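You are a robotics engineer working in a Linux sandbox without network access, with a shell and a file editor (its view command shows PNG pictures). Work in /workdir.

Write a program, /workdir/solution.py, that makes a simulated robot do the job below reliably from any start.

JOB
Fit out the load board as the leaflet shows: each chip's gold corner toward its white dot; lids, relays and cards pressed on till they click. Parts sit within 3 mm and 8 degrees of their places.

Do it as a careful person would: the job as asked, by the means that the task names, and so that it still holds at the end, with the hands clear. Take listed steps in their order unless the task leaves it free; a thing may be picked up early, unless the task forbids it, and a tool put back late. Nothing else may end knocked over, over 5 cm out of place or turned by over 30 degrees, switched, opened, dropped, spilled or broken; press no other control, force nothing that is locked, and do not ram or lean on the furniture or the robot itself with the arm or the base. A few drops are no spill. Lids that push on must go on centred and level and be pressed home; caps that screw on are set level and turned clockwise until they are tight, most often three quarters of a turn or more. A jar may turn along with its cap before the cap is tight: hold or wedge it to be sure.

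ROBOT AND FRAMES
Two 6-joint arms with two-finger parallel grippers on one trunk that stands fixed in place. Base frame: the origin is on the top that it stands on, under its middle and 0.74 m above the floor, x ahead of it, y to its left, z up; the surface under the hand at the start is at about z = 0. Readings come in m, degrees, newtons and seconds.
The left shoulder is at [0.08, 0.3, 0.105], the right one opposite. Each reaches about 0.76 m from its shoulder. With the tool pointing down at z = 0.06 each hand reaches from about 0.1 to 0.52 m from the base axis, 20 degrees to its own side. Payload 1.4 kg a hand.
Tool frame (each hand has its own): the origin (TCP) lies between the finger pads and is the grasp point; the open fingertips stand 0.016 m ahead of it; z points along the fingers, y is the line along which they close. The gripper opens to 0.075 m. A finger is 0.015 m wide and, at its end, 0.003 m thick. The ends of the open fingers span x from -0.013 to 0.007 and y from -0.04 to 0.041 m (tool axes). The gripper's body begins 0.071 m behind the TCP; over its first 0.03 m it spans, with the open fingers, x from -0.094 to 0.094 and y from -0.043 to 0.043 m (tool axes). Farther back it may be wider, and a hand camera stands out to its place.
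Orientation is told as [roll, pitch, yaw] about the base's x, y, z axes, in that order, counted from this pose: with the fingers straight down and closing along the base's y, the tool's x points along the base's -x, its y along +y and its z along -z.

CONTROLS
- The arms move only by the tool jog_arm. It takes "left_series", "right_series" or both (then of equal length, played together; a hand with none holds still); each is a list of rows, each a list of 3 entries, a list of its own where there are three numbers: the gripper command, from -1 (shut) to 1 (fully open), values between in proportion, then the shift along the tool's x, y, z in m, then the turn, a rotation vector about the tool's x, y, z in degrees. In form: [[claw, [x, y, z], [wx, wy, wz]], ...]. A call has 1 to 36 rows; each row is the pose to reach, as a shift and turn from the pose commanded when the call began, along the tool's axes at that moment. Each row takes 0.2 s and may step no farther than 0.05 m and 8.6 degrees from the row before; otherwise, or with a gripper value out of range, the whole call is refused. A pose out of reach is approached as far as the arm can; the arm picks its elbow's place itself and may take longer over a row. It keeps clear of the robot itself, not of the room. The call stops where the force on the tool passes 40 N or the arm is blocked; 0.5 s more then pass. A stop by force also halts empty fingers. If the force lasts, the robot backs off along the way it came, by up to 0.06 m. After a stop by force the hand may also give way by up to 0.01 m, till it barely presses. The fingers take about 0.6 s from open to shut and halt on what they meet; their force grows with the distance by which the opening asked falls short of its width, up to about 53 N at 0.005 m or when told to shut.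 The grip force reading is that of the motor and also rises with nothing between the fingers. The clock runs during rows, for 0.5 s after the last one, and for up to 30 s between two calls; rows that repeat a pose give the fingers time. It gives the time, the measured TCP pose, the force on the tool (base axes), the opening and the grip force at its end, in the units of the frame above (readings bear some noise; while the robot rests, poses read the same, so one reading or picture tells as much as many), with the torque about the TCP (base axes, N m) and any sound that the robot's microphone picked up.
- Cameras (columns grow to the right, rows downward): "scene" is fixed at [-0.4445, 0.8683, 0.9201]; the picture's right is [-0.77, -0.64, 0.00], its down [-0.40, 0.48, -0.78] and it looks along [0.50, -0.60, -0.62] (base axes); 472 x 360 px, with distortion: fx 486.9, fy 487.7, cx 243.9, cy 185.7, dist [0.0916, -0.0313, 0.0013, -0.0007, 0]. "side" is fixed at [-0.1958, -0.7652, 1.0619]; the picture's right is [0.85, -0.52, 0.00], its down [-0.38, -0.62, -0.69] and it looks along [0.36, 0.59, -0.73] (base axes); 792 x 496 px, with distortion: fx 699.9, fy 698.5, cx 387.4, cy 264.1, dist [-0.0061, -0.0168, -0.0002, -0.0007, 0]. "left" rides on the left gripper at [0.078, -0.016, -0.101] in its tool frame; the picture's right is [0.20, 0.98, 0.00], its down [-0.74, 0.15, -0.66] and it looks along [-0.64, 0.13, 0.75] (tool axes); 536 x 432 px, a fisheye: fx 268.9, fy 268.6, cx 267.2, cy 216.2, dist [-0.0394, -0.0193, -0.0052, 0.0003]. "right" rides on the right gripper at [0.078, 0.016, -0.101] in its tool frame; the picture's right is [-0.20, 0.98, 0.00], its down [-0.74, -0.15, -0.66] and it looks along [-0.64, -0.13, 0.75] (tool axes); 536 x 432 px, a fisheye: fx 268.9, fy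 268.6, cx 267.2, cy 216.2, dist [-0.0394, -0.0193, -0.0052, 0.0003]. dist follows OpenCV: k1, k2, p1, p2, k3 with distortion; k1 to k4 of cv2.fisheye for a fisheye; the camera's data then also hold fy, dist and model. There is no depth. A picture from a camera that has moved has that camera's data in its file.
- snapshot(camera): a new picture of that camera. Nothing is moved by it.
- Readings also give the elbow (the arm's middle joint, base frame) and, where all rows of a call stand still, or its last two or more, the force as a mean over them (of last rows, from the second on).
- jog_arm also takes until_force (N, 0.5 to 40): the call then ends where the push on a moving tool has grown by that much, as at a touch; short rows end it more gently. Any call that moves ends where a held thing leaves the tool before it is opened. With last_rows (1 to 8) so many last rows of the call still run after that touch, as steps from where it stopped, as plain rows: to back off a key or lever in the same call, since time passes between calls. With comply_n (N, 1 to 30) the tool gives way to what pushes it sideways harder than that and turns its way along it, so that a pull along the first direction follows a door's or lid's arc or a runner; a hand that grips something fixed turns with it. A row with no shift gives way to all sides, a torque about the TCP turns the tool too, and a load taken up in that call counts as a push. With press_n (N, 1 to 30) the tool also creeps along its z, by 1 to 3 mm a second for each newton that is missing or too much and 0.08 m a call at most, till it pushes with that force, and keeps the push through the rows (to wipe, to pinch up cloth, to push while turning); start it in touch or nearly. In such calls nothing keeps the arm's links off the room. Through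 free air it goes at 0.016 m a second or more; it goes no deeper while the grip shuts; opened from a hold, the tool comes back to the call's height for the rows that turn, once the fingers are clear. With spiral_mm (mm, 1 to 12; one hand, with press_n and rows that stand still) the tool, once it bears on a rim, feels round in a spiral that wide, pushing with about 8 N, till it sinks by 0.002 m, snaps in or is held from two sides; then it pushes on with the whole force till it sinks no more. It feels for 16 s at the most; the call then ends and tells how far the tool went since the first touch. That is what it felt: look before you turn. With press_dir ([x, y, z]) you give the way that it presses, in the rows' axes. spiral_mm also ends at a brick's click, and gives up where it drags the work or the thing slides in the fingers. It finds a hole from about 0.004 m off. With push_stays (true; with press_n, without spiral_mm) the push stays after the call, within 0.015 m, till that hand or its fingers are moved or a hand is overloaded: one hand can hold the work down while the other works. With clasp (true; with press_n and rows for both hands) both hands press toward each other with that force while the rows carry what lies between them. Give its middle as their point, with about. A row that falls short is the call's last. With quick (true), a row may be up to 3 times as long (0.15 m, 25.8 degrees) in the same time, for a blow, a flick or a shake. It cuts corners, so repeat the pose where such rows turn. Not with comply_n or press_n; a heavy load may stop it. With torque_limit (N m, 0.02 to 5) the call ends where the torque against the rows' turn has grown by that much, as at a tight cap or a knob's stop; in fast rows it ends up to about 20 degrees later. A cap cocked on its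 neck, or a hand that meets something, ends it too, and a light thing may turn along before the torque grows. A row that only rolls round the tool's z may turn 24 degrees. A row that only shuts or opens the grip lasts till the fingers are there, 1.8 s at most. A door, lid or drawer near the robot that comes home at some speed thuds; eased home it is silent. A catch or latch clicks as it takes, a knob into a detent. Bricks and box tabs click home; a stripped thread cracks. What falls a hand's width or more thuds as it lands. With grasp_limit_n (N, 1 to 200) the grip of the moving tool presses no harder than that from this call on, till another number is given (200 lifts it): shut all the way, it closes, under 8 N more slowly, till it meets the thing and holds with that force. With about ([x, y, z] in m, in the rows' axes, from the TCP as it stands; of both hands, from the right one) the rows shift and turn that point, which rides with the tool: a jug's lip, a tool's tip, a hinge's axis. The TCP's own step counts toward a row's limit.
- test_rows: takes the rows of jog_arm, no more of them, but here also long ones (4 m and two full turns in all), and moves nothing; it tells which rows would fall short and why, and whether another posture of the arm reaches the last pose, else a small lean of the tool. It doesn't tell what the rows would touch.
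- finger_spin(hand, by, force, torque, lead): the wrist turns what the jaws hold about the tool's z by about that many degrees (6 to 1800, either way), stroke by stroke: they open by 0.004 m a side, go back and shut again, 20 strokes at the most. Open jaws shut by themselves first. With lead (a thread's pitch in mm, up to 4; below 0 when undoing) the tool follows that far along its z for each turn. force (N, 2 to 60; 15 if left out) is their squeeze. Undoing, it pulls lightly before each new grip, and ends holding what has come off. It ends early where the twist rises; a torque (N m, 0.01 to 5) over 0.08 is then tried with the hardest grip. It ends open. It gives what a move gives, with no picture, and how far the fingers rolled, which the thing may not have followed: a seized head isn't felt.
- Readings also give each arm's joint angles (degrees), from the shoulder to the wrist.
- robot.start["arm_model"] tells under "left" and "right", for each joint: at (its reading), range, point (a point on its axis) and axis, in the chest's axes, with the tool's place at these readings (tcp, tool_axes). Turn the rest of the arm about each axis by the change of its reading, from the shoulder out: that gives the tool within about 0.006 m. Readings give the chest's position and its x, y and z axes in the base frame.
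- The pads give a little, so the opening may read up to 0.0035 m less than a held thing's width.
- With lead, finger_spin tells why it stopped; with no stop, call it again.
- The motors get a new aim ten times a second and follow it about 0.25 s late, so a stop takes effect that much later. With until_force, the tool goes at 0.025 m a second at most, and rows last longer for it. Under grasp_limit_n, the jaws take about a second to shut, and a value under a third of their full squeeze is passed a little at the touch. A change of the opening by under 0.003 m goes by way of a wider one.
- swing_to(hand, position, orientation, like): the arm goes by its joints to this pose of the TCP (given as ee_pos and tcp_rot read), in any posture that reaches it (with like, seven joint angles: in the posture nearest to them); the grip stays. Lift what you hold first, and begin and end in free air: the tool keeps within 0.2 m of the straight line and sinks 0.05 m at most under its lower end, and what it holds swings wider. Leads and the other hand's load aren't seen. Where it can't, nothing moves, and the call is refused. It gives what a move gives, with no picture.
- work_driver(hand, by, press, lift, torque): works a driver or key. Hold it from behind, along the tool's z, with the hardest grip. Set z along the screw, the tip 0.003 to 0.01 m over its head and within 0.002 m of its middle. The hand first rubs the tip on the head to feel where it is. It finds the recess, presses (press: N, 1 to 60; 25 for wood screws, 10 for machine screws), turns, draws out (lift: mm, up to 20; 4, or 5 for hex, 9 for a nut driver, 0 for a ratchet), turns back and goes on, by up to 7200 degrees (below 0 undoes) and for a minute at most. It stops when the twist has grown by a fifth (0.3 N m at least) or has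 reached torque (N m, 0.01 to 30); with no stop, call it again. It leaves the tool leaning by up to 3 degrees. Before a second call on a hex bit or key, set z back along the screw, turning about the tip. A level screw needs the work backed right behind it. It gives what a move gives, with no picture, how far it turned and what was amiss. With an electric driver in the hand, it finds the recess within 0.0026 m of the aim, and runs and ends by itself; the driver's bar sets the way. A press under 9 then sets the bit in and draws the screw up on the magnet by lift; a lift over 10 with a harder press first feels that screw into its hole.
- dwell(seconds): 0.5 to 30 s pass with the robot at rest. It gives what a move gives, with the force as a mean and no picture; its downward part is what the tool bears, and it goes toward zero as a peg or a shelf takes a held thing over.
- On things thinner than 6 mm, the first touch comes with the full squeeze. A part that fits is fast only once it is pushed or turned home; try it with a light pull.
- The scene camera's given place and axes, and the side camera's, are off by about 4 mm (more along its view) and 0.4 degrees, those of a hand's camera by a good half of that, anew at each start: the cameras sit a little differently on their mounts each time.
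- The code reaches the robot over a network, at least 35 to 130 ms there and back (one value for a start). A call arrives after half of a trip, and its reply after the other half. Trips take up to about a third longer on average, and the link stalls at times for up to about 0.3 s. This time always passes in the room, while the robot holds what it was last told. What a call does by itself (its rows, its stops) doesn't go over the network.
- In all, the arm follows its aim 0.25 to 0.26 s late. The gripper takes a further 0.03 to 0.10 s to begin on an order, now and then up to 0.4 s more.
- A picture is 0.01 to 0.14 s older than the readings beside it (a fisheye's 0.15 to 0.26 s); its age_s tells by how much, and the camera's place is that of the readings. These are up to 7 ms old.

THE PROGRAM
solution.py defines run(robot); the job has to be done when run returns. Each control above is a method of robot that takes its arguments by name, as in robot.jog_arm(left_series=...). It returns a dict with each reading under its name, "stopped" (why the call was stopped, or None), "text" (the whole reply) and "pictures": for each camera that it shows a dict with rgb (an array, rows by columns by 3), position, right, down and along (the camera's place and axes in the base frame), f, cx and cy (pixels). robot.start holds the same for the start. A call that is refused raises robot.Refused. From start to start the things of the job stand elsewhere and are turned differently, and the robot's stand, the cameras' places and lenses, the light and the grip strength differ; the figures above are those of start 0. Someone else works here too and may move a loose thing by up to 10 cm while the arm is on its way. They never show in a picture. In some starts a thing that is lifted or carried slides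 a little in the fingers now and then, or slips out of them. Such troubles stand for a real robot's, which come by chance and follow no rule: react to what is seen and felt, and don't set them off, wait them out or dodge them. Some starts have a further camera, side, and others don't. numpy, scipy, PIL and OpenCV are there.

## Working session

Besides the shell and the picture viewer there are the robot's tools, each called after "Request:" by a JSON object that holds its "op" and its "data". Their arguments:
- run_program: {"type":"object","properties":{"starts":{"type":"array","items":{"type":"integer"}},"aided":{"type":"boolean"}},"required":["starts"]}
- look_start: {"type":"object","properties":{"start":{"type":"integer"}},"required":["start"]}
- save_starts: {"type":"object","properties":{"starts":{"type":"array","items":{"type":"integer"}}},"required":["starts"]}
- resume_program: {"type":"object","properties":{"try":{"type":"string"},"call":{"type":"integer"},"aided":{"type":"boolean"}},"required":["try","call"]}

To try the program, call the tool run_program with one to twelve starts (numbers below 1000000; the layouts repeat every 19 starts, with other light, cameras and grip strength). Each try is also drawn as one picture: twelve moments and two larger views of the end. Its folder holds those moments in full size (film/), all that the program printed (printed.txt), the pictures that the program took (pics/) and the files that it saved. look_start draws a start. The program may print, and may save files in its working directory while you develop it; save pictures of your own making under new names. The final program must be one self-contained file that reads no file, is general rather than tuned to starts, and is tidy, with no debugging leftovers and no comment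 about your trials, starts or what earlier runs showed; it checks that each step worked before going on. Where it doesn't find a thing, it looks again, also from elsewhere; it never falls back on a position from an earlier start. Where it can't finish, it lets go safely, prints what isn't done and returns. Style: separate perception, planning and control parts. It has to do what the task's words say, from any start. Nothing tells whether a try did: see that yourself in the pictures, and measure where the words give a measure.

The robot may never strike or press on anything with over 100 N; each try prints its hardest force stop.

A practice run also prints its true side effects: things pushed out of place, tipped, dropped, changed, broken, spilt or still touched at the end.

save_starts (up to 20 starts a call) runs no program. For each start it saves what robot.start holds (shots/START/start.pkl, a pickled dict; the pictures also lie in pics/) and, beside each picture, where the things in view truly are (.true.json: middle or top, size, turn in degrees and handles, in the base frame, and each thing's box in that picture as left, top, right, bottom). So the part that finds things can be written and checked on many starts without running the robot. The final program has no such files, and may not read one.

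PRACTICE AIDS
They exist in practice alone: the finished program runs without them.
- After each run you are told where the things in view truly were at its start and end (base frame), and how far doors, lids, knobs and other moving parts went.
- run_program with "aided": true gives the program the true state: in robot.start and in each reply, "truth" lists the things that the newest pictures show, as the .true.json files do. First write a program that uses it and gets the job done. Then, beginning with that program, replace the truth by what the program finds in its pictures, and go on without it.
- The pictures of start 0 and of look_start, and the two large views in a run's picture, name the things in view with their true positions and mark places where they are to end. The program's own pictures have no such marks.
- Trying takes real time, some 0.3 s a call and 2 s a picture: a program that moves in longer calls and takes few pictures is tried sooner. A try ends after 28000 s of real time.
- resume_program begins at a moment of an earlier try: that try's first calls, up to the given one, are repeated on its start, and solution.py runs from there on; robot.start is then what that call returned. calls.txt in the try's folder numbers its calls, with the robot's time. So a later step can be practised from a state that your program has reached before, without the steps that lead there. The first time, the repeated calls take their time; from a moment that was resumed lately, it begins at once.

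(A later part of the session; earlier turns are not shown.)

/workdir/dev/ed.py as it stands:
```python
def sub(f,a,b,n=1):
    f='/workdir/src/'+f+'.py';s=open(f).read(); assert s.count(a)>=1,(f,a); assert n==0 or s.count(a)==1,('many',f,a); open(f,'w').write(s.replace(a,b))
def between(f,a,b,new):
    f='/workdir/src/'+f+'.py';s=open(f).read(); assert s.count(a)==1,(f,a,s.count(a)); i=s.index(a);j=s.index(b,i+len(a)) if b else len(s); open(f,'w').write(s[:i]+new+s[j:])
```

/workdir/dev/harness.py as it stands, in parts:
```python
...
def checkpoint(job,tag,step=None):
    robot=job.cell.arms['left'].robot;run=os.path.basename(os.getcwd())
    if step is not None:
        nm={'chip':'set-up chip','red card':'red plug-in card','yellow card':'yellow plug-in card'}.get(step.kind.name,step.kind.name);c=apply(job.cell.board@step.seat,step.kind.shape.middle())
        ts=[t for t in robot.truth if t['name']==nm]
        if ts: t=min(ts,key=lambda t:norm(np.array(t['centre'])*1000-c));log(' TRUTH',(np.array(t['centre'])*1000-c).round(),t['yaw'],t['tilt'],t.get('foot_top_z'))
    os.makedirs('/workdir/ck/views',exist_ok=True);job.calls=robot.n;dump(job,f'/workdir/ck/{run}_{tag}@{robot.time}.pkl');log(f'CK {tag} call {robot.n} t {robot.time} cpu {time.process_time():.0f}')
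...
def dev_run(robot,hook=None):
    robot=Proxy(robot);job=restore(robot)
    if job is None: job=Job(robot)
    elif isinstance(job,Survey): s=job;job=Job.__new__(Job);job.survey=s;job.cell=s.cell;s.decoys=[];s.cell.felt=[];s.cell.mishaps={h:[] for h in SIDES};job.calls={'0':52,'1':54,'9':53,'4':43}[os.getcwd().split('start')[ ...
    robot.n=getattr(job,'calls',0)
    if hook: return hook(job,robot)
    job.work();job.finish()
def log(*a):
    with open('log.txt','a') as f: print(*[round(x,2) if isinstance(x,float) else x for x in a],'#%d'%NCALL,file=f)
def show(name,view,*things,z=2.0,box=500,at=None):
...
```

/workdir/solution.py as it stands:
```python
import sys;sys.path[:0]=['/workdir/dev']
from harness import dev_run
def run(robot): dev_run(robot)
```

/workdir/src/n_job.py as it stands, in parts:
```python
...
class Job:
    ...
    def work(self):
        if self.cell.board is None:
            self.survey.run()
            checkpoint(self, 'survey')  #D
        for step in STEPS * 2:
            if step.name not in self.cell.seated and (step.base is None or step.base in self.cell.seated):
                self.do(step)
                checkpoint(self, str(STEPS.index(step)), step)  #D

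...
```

```bash
cd /workdir; sed -n 381,397p runs/039_start121/trace.txt | cut -c1-360; grep -n "#38[89]\|#39[012]" runs/039_start121/log.txt | cut -c1-200; echo; sed -n 407,447p runs/039_start127/trace.txt | cut -c1-200 | head -30; grep  "#40[7-9]\|#41[0-9]\|#42[0-9]" runs/039_start127/log.txt | cut -c1-120
```

```text
381 705.9 jog l 2  [37.2, 41.2, 0.0, 67.9, 59.3, 74.7, -54.2] P [428, 9, 36] F [-2.2, 1.1, -1.1] M [-0.01, 0.01, 0.0] w 32.1
382 707.1 jog l 2  [37.4, 41.4, 0.0, 67.4, 59.6, 75.1, -54.2] P [428, 8, 36] F [-4.0, 4.1, 0.3] M [-0.05, -0.02, -0.03] w 15.1
383 708.3 jog l 3  [37.0, 41.3, 0.0, 63.3, 64.7, 75.1, -54.1] P [427, 12, 56] F [-1.1, 0.3, -1.3] M [0.0, -0.03, -0.02] w 15.0
384 710.9 jog l 9  [46.3, 22.1, 0.0, 90.7, 54.8, 78.1, -39.8] P [323, 15, 66] F [-2.8, 3.0, -1.5] M [-0.04, -0.09, 0.0] w 15.0
385 snap 
386 712.8 jog l 3  [46.2, 22.1, 0.0, 91.9, 53.5, 78.4, -39.8] P [324, 17, 61] F [-0.4, 0.4, -0.1] M [0.06, 0.01, -0.01] w 15.0
387 714.0 jog l 3  [46.0, 22.1, 0.0, 92.0, 53.3, 78.0, -40.2] P [325, 16, 61] F [-0.7, -0.9, -0.3] M [0.01, -0.01, -0.01] w 15.0
388 snap 
389 716.1 jog l 3  [46.3, 22.1, 0.0, 91.4, 54.1, 78.5, -40.0] P [324, 16, 63] F [-0.6, 1.4, 0.2] M [0.01, 0.0, 0.0] w 15.0
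390 717.3 jog l 3  [46.4, 22.7, 0.0, 91.1, 54.1, 78.5, -40.1] P [323, 15, 61] F [-0.5, 1.1, 0.0] M [0.02, 0.01, 0.01] w 15.0
391 718.5 jog l 3  [46.1, 22.8, 0.0, 90.9, 54.0, 78.4, -40.2] P [326, 15, 61] F [-2.0, 1.7, -0.4] M [-0.01, -0.01, 0.03] w 0.0
392 719.4 jog l 2  [46.1, 22.9, 0.0, 90.7, 54.1, 78.4, -40.2] P [326, 15, 61] F [0.1, -1.0, -0.5] M [0.03, 0.0, 0.04] w 0.0 stopped in row 2 (left hand): the held thing left the tool; the commanded pose is now the measured one
393 720.2 swi l 0  [46.2, 22.9, 0.0, 90.7, 54.1, 78.4, -40.2] P [326, 15, 61] F [-0.4, 0.1, -0.6] M [-0.05, 0.01, 0.0] w 0.0
394 721.2 jog l 2  [46.2, 22.9, 0.0, 90.7, 54.1, 78.4, -40.2] P [326, 15, 61] F [0.7, 0.7, 0.0] M [0.02, 0.02, 0.0] w 0.0
395 722.4 jog l 3  [46.2, 22.8, 0.0, 88.5, 56.8, 78.4, -40.6] P [326, 15, 71] F [0.3, 0.2, -2.3] M [-0.03, -0.05, 0.02] w 0.0
396 snap 
397 753.7 jog l 2  [46.2, 22.5, 0.0, 88.3, 56.8, 78.4, -40.6] P [326, 15, 74] F [1.1, -1.2, -1.0] M [-0.02, -0.02, -0.06] w 37.0
320:  held 1.9 0 [ 0.29 -0.09 -0.59  0.01 -0.6  -0.03] #388
321:  board fit 0.81 337 #388
322:  board [ 0.48 -0.24 -0.08 -0.11  0.02 -0.08] #388
323:  now [-0.7   1.51 12.4 ] 0.23 #389
324:  now [-1.12  0.25 10.02] 0.23 #390
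325:  now [ 0.78 -0.21 10.01] 0.19 #391
326:TROUBLE Lost('the orange relay slipped out of the fingers') [([330, 132, 29], -90.0, 0), ([329, 18, 38], -90.0, 2), ([330, 56, 29], 90.0, 1)] #391
327:TROUBLE again Stopped('stopped in row 2 (left hand): the held thing left the tool; the commanded pose is now the measured one') #392

407 snap 
408 803.8 jog r 3  [41.1, 6.2, 0.0, 113.7, 41.0, 104.6, 39.7] P [325, -89, 58] F [-0.6, 0.4, 1.0] M [0.0, 0.06, 0.01] w 20.3
409 805.0 jog r 3  [41.0, 6.1, 0.0, 114.2, 40.6, 104.6, 39.7] P [324, -90, 56] F [0.3, 0.0, 0.3] M [-0.03, -0.01, -0.04] w 20.3
410 806.2 jog r 3  [41.4, 6.2, 0.0, 113.7, 41.5, 104.7, 39.8] P [322, -89, 58] F [1.0, 0.2, 0.6] M [-0.05, 0.05, 0.02] w 20.3
411 807.4 jog r 3  [41.0, 6.1, 0.0, 113.7, 41.0, 104.5, 39.9] P [325, -89, 58] F [-1.4, 0.1, -0.6] M [-0.02, 0.0, 0.05] w 20.3
412 snap 
413 809.8 jog r 5  [41.2, 6.2, 0.0, 114.6, 39.1, 104.5, 39.5] P [326, -86, 55] F [0.6, 1.1, 6.9] M [-0.02, 0.09, -0.04] w 20.3
414 811.0 jog r 3  [41.4, 6.2, 0.0, 114.8, 38.9, 104.5, 39.6] P [325, -85, 54] F [-2.3, -3.5, 8.4] M [0.01, 0.0, 0.02] w 20.3
415 812.0 jog r 2  [41.1, 6.1, 0.0, 114.7, 38.9, 104.4, 39.2] P [327, -87, 55] F [-0.8, -1.1, 2.4] M [-0.07, 0.0, -0.04] w 20.3
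416 829.2 jog r 2 {'press_n': 5, 'spiral_mm': 4.0, 'press_dir': [0.39521124086572307, -0.012032332709337786, 0.9185114577744512]} [40.0, 5.5, 0.0, 115.5, 37.9, 102.5, 38.8] P [327, -87, 54] F [-1.8, -
417 830.0 swi r 0  [40.0, 5.4, 0.0, 115.5, 38.0, 102.4, 38.8] P [327, -87, 55] F [0.3, -0.3, 1.4] M [-0.03, 0.01, 0.0] w 20.1
418 831.0 jog r 2  [40.0, 5.4, 0.0, 115.5, 38.0, 102.4, 38.8] P [327, -87, 55] F [-0.2, -0.5, 1.0] M [0.02, -0.01, -0.01] w 20.1
419 831.9 jog r 2  [41.4, 5.5, 0.0, 113.0, 42.2, 104.6, 39.6] P [323, -88, 64] F [-2.0, -1.8, -1.2] M [0.02, -0.04, 0.07] w 20.1
420 snap 
421 834.0 jog r 3  [40.9, 6.0, 0.0, 113.8, 41.1, 104.4, 39.6] P [324, -90, 58] F [0.0, 1.5, 1.4] M [-0.03, 0.01, 0.0] w 20.1
422 835.2 jog r 3  [41.2, 6.0, 0.0, 113.5, 41.0, 104.6, 39.8] P [325, -87, 60] F [0.4, 0.8, 1.3] M [0.0, 0.05, 0.03] w 20.1
423 836.4 jog r 3  [41.3, 6.0, 0.0, 113.8, 41.1, 104.6, 39.6] P [323, -89, 58] F [0.4, 1.1, 1.2] M [-0.02, 0.04, 0.0] w 20.1
424 snap 
425 838.5 jog r 3  [41.4, 6.3, 0.0, 113.6, 41.0, 104.7, 40.1] P [324, -87, 58] F [-1.0, -2.6, 0.2] M [0.08, 0.02, 0.0] w 20.1
426 839.7 jog r 3  [41.1, 6.3, 0.0, 113.9, 40.8, 104.4, 39.7] P [324, -88, 56] F [0.6, 1.2, 0.1] M [0.01, 0.02, -0.05] w 20.1
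427 840.9 jog r 3  [41.1, 6.3, 0.0, 113.5, 40.9, 104.5, 39.7] P [325, -88, 58] F [1.4, 1.4, 1.2] M [0.05, 0.06, -0.01] w 20.1
428 842.1 jog r 3  [41.1, 6.2, 0.0, 114.1, 41.0, 104.5, 39.7] P [322, -90, 56] F [2.1, 2.5, -0.3] M [0.02, 0.08, -0.05] w 20.1
429 843.2 jog r 3  [41.2, 6.0, 0.0, 113.8, 40.7, 104.6, 39.7] P [325, -88, 58] F [1.6, 2.3, 1.6] M [0.04, 0.02, 0.01] w 20.1
430 844.9 jog r 5  [41.1, 6.1, 0.0, 114.7, 39.0, 104.9, 39.7] P [328, -88, 55] F [0.2, 0.7, 6.4] M [-0.1, 0.11, 0.0] w 20.1
431 846.0 jog r 3  [41.1, 5.9, 0.0, 115.1, 38.5, 104.8, 39.5] P [327, -88, 54] F [-2.6, -0.9, 6.7] M [-0.09, -0.01, 0.0] w 20.1
432 847.0 jog r 2  [41.1, 5.8, 0.0, 115.0, 38.6, 104.9, 39.5] P [327, -87, 55] F [-1.4, -2.4, 1.7] M [-0.03, -0.02, 0.02] w 20.1
433 864.4 jog r 2 {'press_n': 5, 'spiral_mm': 5.5, 'press_dir': [0.40325406946766384, -0.01011214364263299, 0.9150321852310548]} [40.0, 1.4, 0.0, 121.0, 32.0, 103.2, 38.8] P [327, -90, 55] F [2.3, 2.2
434 865.2 swi r 0  [40.1, 1.3, 0.0, 120.9, 31.9, 103.5, 38.8] P [328, -90, 56] F [-1.3, -1.4, -0.4] M [0.01, -0.03, 0.07] w 20.1
435 866.2 jog r 2  [40.0, 1.3, 0.0, 120.9, 31.9, 103.5, 38.8] P [328, -91, 56] F [0.0, -0.1, 1.1] M [-0.02, -0.05, 0.0] w 20.1
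436 867.4 jog r 3  [41.3, 5.7, 0.0, 113.0, 42.2, 104.6, 39.8] P [323, -88, 63] F [-2.4, -1.8, -1.7] M [0.01, 0.0, 0.09] w 20.1
  held 2.07 0 [-0.01 -0.05  1.28  0.02  0.03  0.  ] #407
  board fit 0.89 565 #407
  board [-1.   -0.67 -0.18  0.01 -0.1  -0.05] #407
  now [-0.48 -0.4   9.61] 0.26 #408
  now [-1.28 -1.13  7.72] 0.26 #409
  now [-1.57 -1.69  9.66] 0.62 #410
  now [-0.04 -0.17 10.38] 0.21 #411
  held 1.84 0 [-0.15 -0.05  0.21  0.02  0.01 -0.01] #412
  board fit 0.89 501 #412
  board [ 0.25 -0.22 -0.03  0.07  0.03  0.05] #412
  in [2.52 1.51 6.58] 8.0 [0.6, 1.1, 6.9] #413
  pushed [1.65 2.51 5.86] [-2.3, -3.5, 8.4] #414
  spiral [2.14 3.36 7.1 ] [0.3, -0.3, 1.4] #417
  held 1.97 0 [-0.11 -0.03  0.13  0.   -0.09  0.01] #420
  board fit 0.9 534 #420
  board [-0.21 -0.05  0.05 -0.03 -0.08  0.03] #420
  now [-0.66 -1.19  9.65] 0.37 #421
  now [ 1.62  0.45 11.59] 0.29 #422
  now [-0.44 -1.03  9.75] 0.25 #423
  held 1.87 0 [ 0.02 -0.02 -0.01  0.01  0.06 -0.01] #424
  board fit 0.89 489 #424
  board [ 0.06  0.01 -0.18 -0.03  0.08  0.01] #424
  now [0.02 0.64 9.56] 0.37 #425
  now [-1.19  0.76  8.26] 0.32 #426
  now [ 0.5   1.32 10.34] 0.12 #427
  now [-2.31 -1.71  7.82] 0.56 #428
  now [ 0.67  0.05 10.35] 0.21 #429
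```

```bash
cd /workdir; cat src/a_geometry.py | head -60; cat src/b_robot.py src/i_motion.py
```

```text
"""Fits out the load board: finds the parts with the hand cameras and seats them in the leaflet's order.

Lengths are in millimetres and angles in degrees; a twist holds a shift and a rotation vector in radians.
A pose is a 4 x 4 matrix. The world frame is the robot's base frame, with the table top at z = 0.
"""
import contextlib
import copy
import itertools
from collections import namedtuple

import cv2
import numpy as np
from scipy.ndimage import gaussian_filter1d
from scipy.spatial import cKDTree
from scipy.spatial.transform import Rotation

cv2.setNumThreads(1)


# ======================================================================================================================
# Geometry
# ======================================================================================================================

TOOL_DOWN = np.diag([-1.0, 1.0, -1.0])
TWIST_UNITS = np.array([1, 1, 1] + [np.pi / 180] * 3)


def pose(rotation=None, position=(0, 0, 0)):
    result = np.eye(4)
    if rotation is not None:
        result[:3, :3] = rotation
    result[:3, 3] = position
    return result


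def shift(x=0.0, y=0.0, z=0.0):
    return pose(position=(x, y, z))


def sin(degrees):
    return np.sin(np.radians(degrees))


def cos(degrees):
    return np.cos(np.radians(degrees))


def turn_x(degrees):
    return pose([[1, 0, 0], [0, cos(degrees), -sin(degrees)], [0, sin(degrees), cos(degrees)]])


def turn_y(degrees):
    return pose([[cos(degrees), 0, sin(degrees)], [0, 1, 0], [-sin(degrees), 0, cos(degrees)]])


def turn_z(degrees):
    return pose([[cos(degrees), -sin(degrees), 0], [sin(degrees), cos(degrees), 0], [0, 0, 1]])


def invert(frame):
from a_geometry import *


# ======================================================================================================================
# The robot's build
# ======================================================================================================================

SIDES = {"left": 1, "right": -1}
SHOULDER_OUT, UPPER_ARM, FOREARM, FOREARM_BEND, WRIST_LINK = 20.0, 264.0, 252.2, 13.76, 74.0
WRIST_TO_TCP = np.array([44.0, 0.0, 166.4])
JOINT_LOW = np.array([-135.0, -80.0, 22.0, -87.0, -86.0, -116.0])
JOINT_HIGH = np.array([135.0, 112.0, 172.0, 87.0, 86.0, 116.0])
FULL_OPENING = 75.0
PAD_MIDDLE = np.array([-2.5, 0, 10.0])

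# A finger's corners in the tool frame, with y counted outward from its pad.
TIP_INNER, TIP_OUTER, TIP_BACK = (5.4, 0.0, 15.6), (5.3, 2.7, 15.9), (-9.8, -0.16, 11.7)
KNUCKLE, FINGER_SHOULDER, FINGER_BACK = (5.47, 7.52, -11.98), (5.57, 22.91, -49.03), (-41.82, 1.52, -25.24)
FINGER_FRONT = (6.07, 3.01, -53.6)
FINGER_PIECES = (
    np.array([TIP_INNER, TIP_OUTER, (-8.5, 0, 15), (-8.5, 2.7, 15), KNUCKLE, (5.7, 1, -12), (-31, 1, -12)]),
    np.array([KNUCKLE, (5.7, 1, -12), (-31, 1, -12), FINGER_SHOULDER, (5.6, 25, -64), (6, 2.5, -64), (-70, 2.5, -57)]),
)


def arm_base(hand):
    return np.array([60.0, 300.0 * SIDES[hand], 105.0])


def arm_points(hand, joints):
    """Shoulder, elbow, the forearm's end and the wrist, for joints (swing, shoulder, elbow, pitch, roll, spin)."""
    swing, shoulder, elbow, pitch = joints[:4]
    leans = np.array([90, shoulder, shoulder + elbow - FOREARM_BEND, shoulder + elbow + pitch])
    lengths = np.array([SHOULDER_OUT, UPPER_ARM, FOREARM, WRIST_LINK])
    out, up = np.cumsum(lengths * sin(leans)), np.cumsum(lengths * cos(leans))
    return arm_base(hand) + np.c_[out * cos(swing), out * sin(swing), up]


def forward_kinematics(hand, joints):
    wrist = turn_z(joints[0]) @ turn_y(sum(joints[1:4]) - 180) @ turn_x(joints[4]) @ turn_z(joints[5])
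    rotation = wrist[:3, :3] @ TOOL_DOWN
    return pose(rotation, arm_points(hand, joints)[3] + rotation @ WRIST_TO_TCP)


def inverse_kinematics(hand, tool):
    """The joints that give a tool pose, or those of the stretched arm if it is too far."""
    wrist = tool[:3, 3] - tool[:3, :3] @ WRIST_TO_TCP - arm_base(hand)
    swing = np.degrees(np.arctan2(wrist[1], wrist[0]))
    local = turn_z(-swing)[:3, :3] @ tool[:3, :3] @ TOOL_DOWN
    lean, roll, spin = np.degrees([np.arctan2(local[0, 2], local[2, 2]), np.arcsin(np.clip(-local[1, 2], -1, 1)),
                                   np.arctan2(local[1, 0], local[1, 1])])
    out, up = norm(wrist[:2]) - SHOULDER_OUT + WRIST_LINK * sin(lean), wrist[2] + WRIST_LINK * cos(lean)
    bend = np.degrees(np.arccos(np.clip(
        (out ** 2 + up ** 2 - UPPER_ARM ** 2 - FOREARM ** 2) / (2 * UPPER_ARM * FOREARM), -1, 1)))
    shoulder = np.degrees(np.arctan2(out, up) - np.arctan2(FOREARM * sin(bend), UPPER_ARM + FOREARM * cos(bend)))
    elbow = bend + FOREARM_BEND
    return np.array([swing, shoulder, elbow, lean + 180 - shoulder - elbow, roll, spin])


def joint_margin(joints):
    return min((joints - JOINT_LOW).min(), (JOINT_HIGH - joints).min())


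def joint_twists(hand, joints):
    """What a degree of each joint does to the tool, as columns of twists in the world's axes."""
    swung = turn_z(joints[0])
    leant = swung @ turn_y(sum(joints[1:4]) - 180)
    axes = np.array([swung[:3, 2], *[swung[:3, 1]] * 3, leant[:3, 0], (leant @ turn_x(joints[4]))[:3, 2]])
    pivots = np.vstack([arm_base(hand), arm_points(hand, joints)[[0, 1, 2, 3, 3]]])
    return np.radians(np.c_[np.cross(pivots, axes), axes].T)


def finger_points(corners, side, opening):
    return (np.asarray(corners, float) + (0, opening / 2, 0)) * (1, side, 1)
from h_terrain import *


# ======================================================================================================================
# Planning: collision checks and ways through free air
# ======================================================================================================================

FINGER_LEVELS = np.array([16, 13, 10, 6, 2, -4, -12, -20, -30, -40, -50, -60, -70.0])
FINGER_BACKS = np.interp(-FINGER_LEVELS, (-16, -11.7, 25, 55, 70), (-8.5, -10.5, -42, -92, -94))
FINGER_THICKNESSES = np.interp(-FINGER_LEVELS, (-16, 12, 49, 70), (3, 7.6, 23, 26))
FINGER_SKIN = np.array([(x, y, z) for z, back, thickness in zip(FINGER_LEVELS, FINGER_BACKS, FINGER_THICKNESSES)
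                        for x in np.linspace(back, 6.5, 6 if z > 0 else 9) for y in (0.8, thickness)])
BODY_SKIN = np.vstack([lattice(np.linspace(-94, 8, 7), np.linspace(-43, 43, 6), (-71, -100)),
                       lattice((-76, -44, -12), (-32, 0, 32), (-125, -150))])
CAMERA_AXES = np.array([(-0.2, 0.98, 0), (-0.74, -0.15, -0.66), (-0.64, -0.13, 0.75)])
CAMERA_SKIN = np.vstack([(78, 16, -101) + lattice((-18, 0, 18), (-18, 0, 18), (0, -30)) @ CAMERA_AXES,
                         lattice((25, 50), (-5, 25), (-120,))])
CAMERA_BALLS, CAMERA_RADIUS = np.array([(84, 20.6, -131.6), (80, 17, -108)]), 17.0
BALL = unit(np.vstack([np.eye(3), -np.eye(3), lattice((-1, 1), (-1, 1), (-1, 1))]))

TRAVEL_HEIGHT = 38.0

# The room that the robot keeps free round its own parts.
ARM_FOOT, LINK_RADIUS = np.array([38.0, 108, 58]), 48.5
POST_AXIS, POST_RADIUS, POST_FOOT_RADIUS = np.array([(36.0, 0, 10), (-113, 0, 400)]), 26.0, 40.0


def finger_skin(opening):
    return np.vstack([finger_points(FINGER_SKIN, side, opening) for side in (-1, 1)])


def wrist_motor(hand, joints):
    return arm_points(hand, joints)[3] + 55 * (turn_z(joints[0]) @ turn_y(sum(joints[1:4]) - 180))[:3, 0]


def arm_skin(hand, joints):
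    """Points on the wrist's motors and the forearm."""
    _, elbow, forearm_end, wrist = arm_points(hand, joints)
    middles = np.array([wrist, wrist_motor(hand, joints), forearm_end, (forearm_end + elbow) / 2])
    return (middles[:, None] + 42 * BALL).reshape(-1, 3)


def distance_to_segment(points, start, end):
    share = np.clip((points - start) @ (end - start) / np.sum((end - start) ** 2), 0, 1)
    return norm(points - start - share[:, None] * (end - start))


def robot_clearance(hand, joints, points):
    """How far points that ride with the tool, the camera and the forearm keep from the rest of the robot."""
    tool, chain = forward_kinematics(hand, joints), arm_points(hand, joints)
    balls = apply(tool, np.vstack([points, CAMERA_BALLS * (1, -SIDES[hand], 1)]))
    radii = np.r_[np.zeros(len(points)), CAMERA_RADIUS, CAMERA_RADIUS]
    base, other = arm_base(hand), arm_base(hand) * (1, -1, 1)
    gaps = [distance_to_segment(balls, *chain[:2]) - radii - LINK_RADIUS]
    gaps += [(abs(balls - middle * (1, 1, 0)) - ARM_FOOT).max(1) - radii for middle in (base, other)]
    balls = np.vstack([balls, chain[1:], chain[1:3].mean(0), wrist_motor(hand, joints)])
    radii = np.r_[radii, 36, 36, 36, 36, 29]
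    gaps += [distance_to_segment(balls, *POST_AXIS) - radii - POST_RADIUS,
             distance_to_segment(balls, other * (1, 1, 0), other * (1, 1, 4)) - radii - LINK_RADIUS - 12,
             np.hypot(np.maximum(0, norm(balls[:, :2]) - POST_FOOT_RADIUS),
                      np.maximum(0, balls[:, 2] - POST_FOOT_HEIGHT)) - radii - 15]
    return min(gap.min() for gap in gaps)


class Space:
    """Tells where one hand may go."""

    def __init__(self, hand, calibration, terrain, mishaps):
        self.hand, self.calibration, self.terrain, self.mishaps = hand, calibration, terrain, mishaps

    def bad_luck(self, tool):
        """An extra cost for poses near those at which something went wrong; the third time rules them out."""
        count = sum(norm(tool[:3, 3] - other[:3, 3]) < 20 and angle_between(tool, other) < 10 for other in self.mishaps)
        return 2.5 * count if count < 3 else np.inf

    def joints(self, tool):
        return self.calibration.joints(self.hand, tool)

    def tool(self, joints):
        return self.calibration.tool(self.hand, joints)

    def bulk_clearance(self, joints, tool, opening):
        """The room left round everything but the fingers' ends."""
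        fingers = finger_skin(opening)
        bulk = np.vstack([BODY_SKIN, CAMERA_SKIN * (1, -SIDES[self.hand], 1), fingers[fingers[:, 2] < -25]])
        return min(self.terrain.clearance(apply(tool, bulk), 5) - 3,
                   self.terrain.clearance(arm_skin(self.hand, joints), 12) - 3,
                   robot_clearance(self.hand, joints, np.vstack([BODY_SKIN, fingers])) - 5)

    def admits(self, joints, opening):
        """Whether a posture can be taken at all, with no room to spare."""
        return joint_margin(joints) > -0.5 and self.bulk_clearance(joints, self.tool(joints), opening) > -5

    def travel_clearance(self, joints, opening, load):
        tool = self.tool(joints)
        ends = apply(tool, np.vstack([finger_skin(opening), load]))
        return min(self.bulk_clearance(joints, tool, opening) - 5, self.terrain.clearance(ends, 12) - 12,
                   ends[:, 2].min() - TRAVEL_HEIGHT)

    def raised(self, joints, height, radius=np.inf):
        """A posture like this one with the TCP that high, and the wrist no farther out than the radius."""
        tool = forward_kinematics(self.hand, joints)
        outward = turn_z(joints[0])[:3, 0]
        excess = max(0, (arm_points(self.hand, joints)[3] - arm_base(self.hand)) @ outward - radius)
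        for pull in np.arange(excess, excess + 200, 10):
            higher = inverse_kinematics(self.hand, shift(z=max(0, height - tool[2, 3])) @ pose(position=-pull * outward) @ tool)
            if higher[2] > JOINT_LOW[2] + 6:
                break
        return np.clip(higher, JOINT_LOW, JOINT_HIGH)

    def route(self, start, goal, opening, load=np.zeros((0, 3))):
        """The postures along the lowest clear way between two postures, or along the clearest if none is clear."""
        slack = [min(0, self.travel_clearance(joints, opening, load)) for joints in (start, goal)]
        ends = [forward_kinematics(self.hand, joints)[:3, 3] for joints in (start, goal)]
        best, best_clearance = None, -np.inf
        for height, radius in [(0, np.inf), *lattice((85, 105, 130, 160, 200), (np.inf, 330, 250))]:
            corners = [start, self.raised(start, height, radius), self.raised(goal, height, radius), goal]
            way = postures_between(self.hand, corners)
            clearance = np.inf
            for joints in way:
                spot = forward_kinematics(self.hand, joints)[:3, 3]
                allowance = min([0] + [room - 1 for room, end in zip(slack, ends) if norm((spot - end)[:2]) < 14])
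                clearance = min(clearance, self.travel_clearance(joints, opening, load) - allowance)
                if clearance <= best_clearance:
                    break
            if clearance > best_clearance:
                best, best_clearance = way, clearance
            if clearance >= 0:
                break
        return best, best_clearance


def postures_between(hand, corners, step=22.0, turn=6.5):
    """Straight runs of the joints from corner to corner, cut into small steps."""
    way = []
    for start, end in zip(corners, corners[1:]):
        tools = [forward_kinematics(hand, start + share * (end - start)) for share in np.linspace(0, 1, 7)]
        length = max(max(norm(a[:3, 3] - b[:3, 3]) / step, angle_between(a, b) / turn) for a, b in zip(tools, tools[1:]))
        way += [start + share * (end - start) for share in np.linspace(0, 1, int(np.ceil(6 * length - 1e-3)) + 1)[1:]]
    return way or [corners[-1]]


def parked_joints(hand):
    return np.array([55.0 * SIDES[hand], -5, 103, 60, 0, 0])


def viewpoints(hand):
    """Postures from which a hand's camera overlooks the table."""
    for swing, (shoulder, elbow, pitch), roll, spin in itertools.product(
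            range(-100, 101, 20), ((-18, 107, 80), (-15, 92, 78), (2, 92, 80), (5, 76, 76), (22, 72, 78)),
            (-20, 0, 20), (-75, -35, 0, 35, 75)):
        yield np.array([swing, shoulder, elbow, pitch, roll, spin], float)
```

```bash
cd /workdir; python dev/build.py /tmp/sol.py; grep -n "#" /tmp/sol.py | grep -v "# ====" | cut -c1-190; grep -n -i "open(\|truth\|pickle\|import \|print(\|start [0-9]\|trial\|debug" /tmp/sol.py | cut -c1-160; python -m pyflakes /tmp/sol.py 2>&1 | head
```

```text
used once: []
unknown: set()
lines 2981 long []
21:# Geometry
218:# The robot's build
229:# A finger's corners in the tool frame, with y counted outward from its pad.
291:# The kit and the leaflet's steps
293:# The board's frame lies in the middle of its top, x away from the robot. A part's frame lies in the middle of its
294:# underside and is parallel to the board's when the part is seated.
433:# A way to hold a part: the jaws close along its y turned by heading, on two faces of that width and length that reach
434:# from bottom to top. Of two ways, the one with the lower cost is preferred.
437:# symmetry: how many turns about z leave the part the same. lies: the ways it may lie on the table, likeliest first.
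438:# homes: its places on the tray. entry: the height over the board at which it meets its seat's rim or pins.
439:# bore: the radius of a hole through its middle.
511:# Perception: pictures and the poses of known shapes in them
685:# Perception: where the hands truly are
688:# An arm's errors: camera mount (a twist), joint offsets, sag of four joints, play of the first joint, base (a twist).
816:# Perception: colours, and the search for a shape of a given colour
821:# Ranges of log(B / R), log(G * G / (R * B)) and brightness, in a picture balanced so that the table shows as above.
934:# Perception: finding the board, the tray and the parts
942:# Points on the board that show its green, and points that do not.
1347:# Perception: what is in the way
1474:# Planning: collision checks and ways through free air
1492:# The room that the robot keeps free round its own parts.
1625:# Planning: grips, and moves of parts
1637:# The corners on and round the board in which a card's foot may be set, with y pointing out of the wall.
1642:# frame: the tool's pose in the part's frame. skew: the turn that the closing jaws give the part, in its own frame.
1957:# Planning: pressing and dragging with the fingertips
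1964:# tool: the tool's pose when the fingertips touch the part. way: how far they then draw it.
2061:# Control: one arm
2221:# Control: the survey of the table
2496:# Control: taking a part, setting it down and seating it
2837:# Control: the job
6:import contextlib
7:import copy
8:import itertools
9:from collections import namedtuple
11:import cv2
12:import numpy as np
13:from scipy.ndimage import gaussian_filter1d
14:from scipy.spatial import cKDTree
15:from scipy.spatial.transform import Rotation
2925:            print(f"{step.name}: {trouble}; trying anew")
2956:                print(f"{step.name}: {trouble}")
2970:            print(f"The arms could not be parked: {trouble}")
2972:        print("Not done: " + ", ".join(undone) if undone else "The board is fitted out.")
2980:        print(f"The job had to be broken off: {trouble}")
python3.13: No module named pyflakes
```

```bash
cd /workdir/dev; cat > /tmp/e.py <<'E'
from ed import *
sub('n_job','''        if self.cell.board is None:
            self.survey.run()
            checkpoint(self, 'survey')  #D
        for step in STEPS * 2:''','''        """Takes the steps in their order, and then tries once more those that are left."""
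        for step in STEPS * 2:''')
sub('n_job','''    try:
        job.work()
''','''    try:
        job.survey.run()
        job.work()
''')
E
PYTHONPATH=.:$PYTHONPATH python /tmp/e.py
sed -i "s/^    job.work();job.finish()/    if job.cell.board is None: job.survey.run();checkpoint(job,'survey')\n    job.work();job.finish()/" harness.py
cp -r ../src bak/src8; python build.py; cp ../solution.py bak/solution_v1.py; cd ..; python -c "import solution; print(len(solution.STEPS))"; tail -62 solution.py
```

```text
used once: []
unknown: set()
lines 2981 long []
16
            if isinstance(action, Touch):
                errand.drag()
            else:
                self.bring(step, errand)
        except Exception as trouble:
            print(f"{step.name}: {trouble}; trying anew")
            self.recover(errand, trouble)
        return True

    def recover(self, errand, trouble):
        """Clears the hand, and looks for the part if it is no longer known where it is."""
        lost = False
        for way_out in (errand.give_up, errand.give_up, errand.let_go, errand.give_up):
            lost = lost or isinstance(trouble, Lost) or errand.dropped
            if not lost:
                self.cell.mishaps[errand.hand].append(errand.aim)
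            try:
                way_out()
                break
            except Exception as further:
                trouble = further
        if lost:
            self.survey.seek(errand.part, errand.arm.look())

    def do(self, step):
        """Works on a step till it is done. With no move to make, it looks afresh for the parts."""
        hunts, self.cell.mishaps = 0, {hand: [] for hand in SIDES}
        for _ in range(MOVES_PER_STEP):
            try:
                if step.name in self.cell.seated or self.adopt(step) or hunts > HUNTS_PER_STEP:
                    break
                if not self.advance(step):
                    hunts += 1
                    if hunts <= HUNTS_PER_STEP:
                        self.survey.hunt_afresh(step.kind)
            except Exception as trouble:
                print(f"{step.name}: {trouble}")

    def work(self):
        """Takes the steps in their order, and then tries once more those that are left."""
        for step in STEPS * 2:
            if step.name not in self.cell.seated and (step.base is None or step.base in self.cell.seated):
                self.do(step)

    def finish(self):
        """Takes the hands out of the way, and tells what is left undone."""
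        try:
            self.cell.park()
        except Stopped as trouble:
            print(f"The arms could not be parked: {trouble}")
        undone = [step.name for step in STEPS if step.name not in self.cell.seated]
        print("Not done: " + ", ".join(undone) if undone else "The board is fitted out.")


def run(robot):
    job = Job(robot)
    try:
        job.survey.run()
        job.work()
    except Exception as trouble:
        print(f"The job had to be broken off: {trouble}")
    job.finish()
```

```bash
cd /workdir; wc -l solution.py; cmp solution.py dev/bak/solution_v1.py && echo same; python -c "import solution; print('ok')"
```

```text
2981 solution.py
same
ok
```

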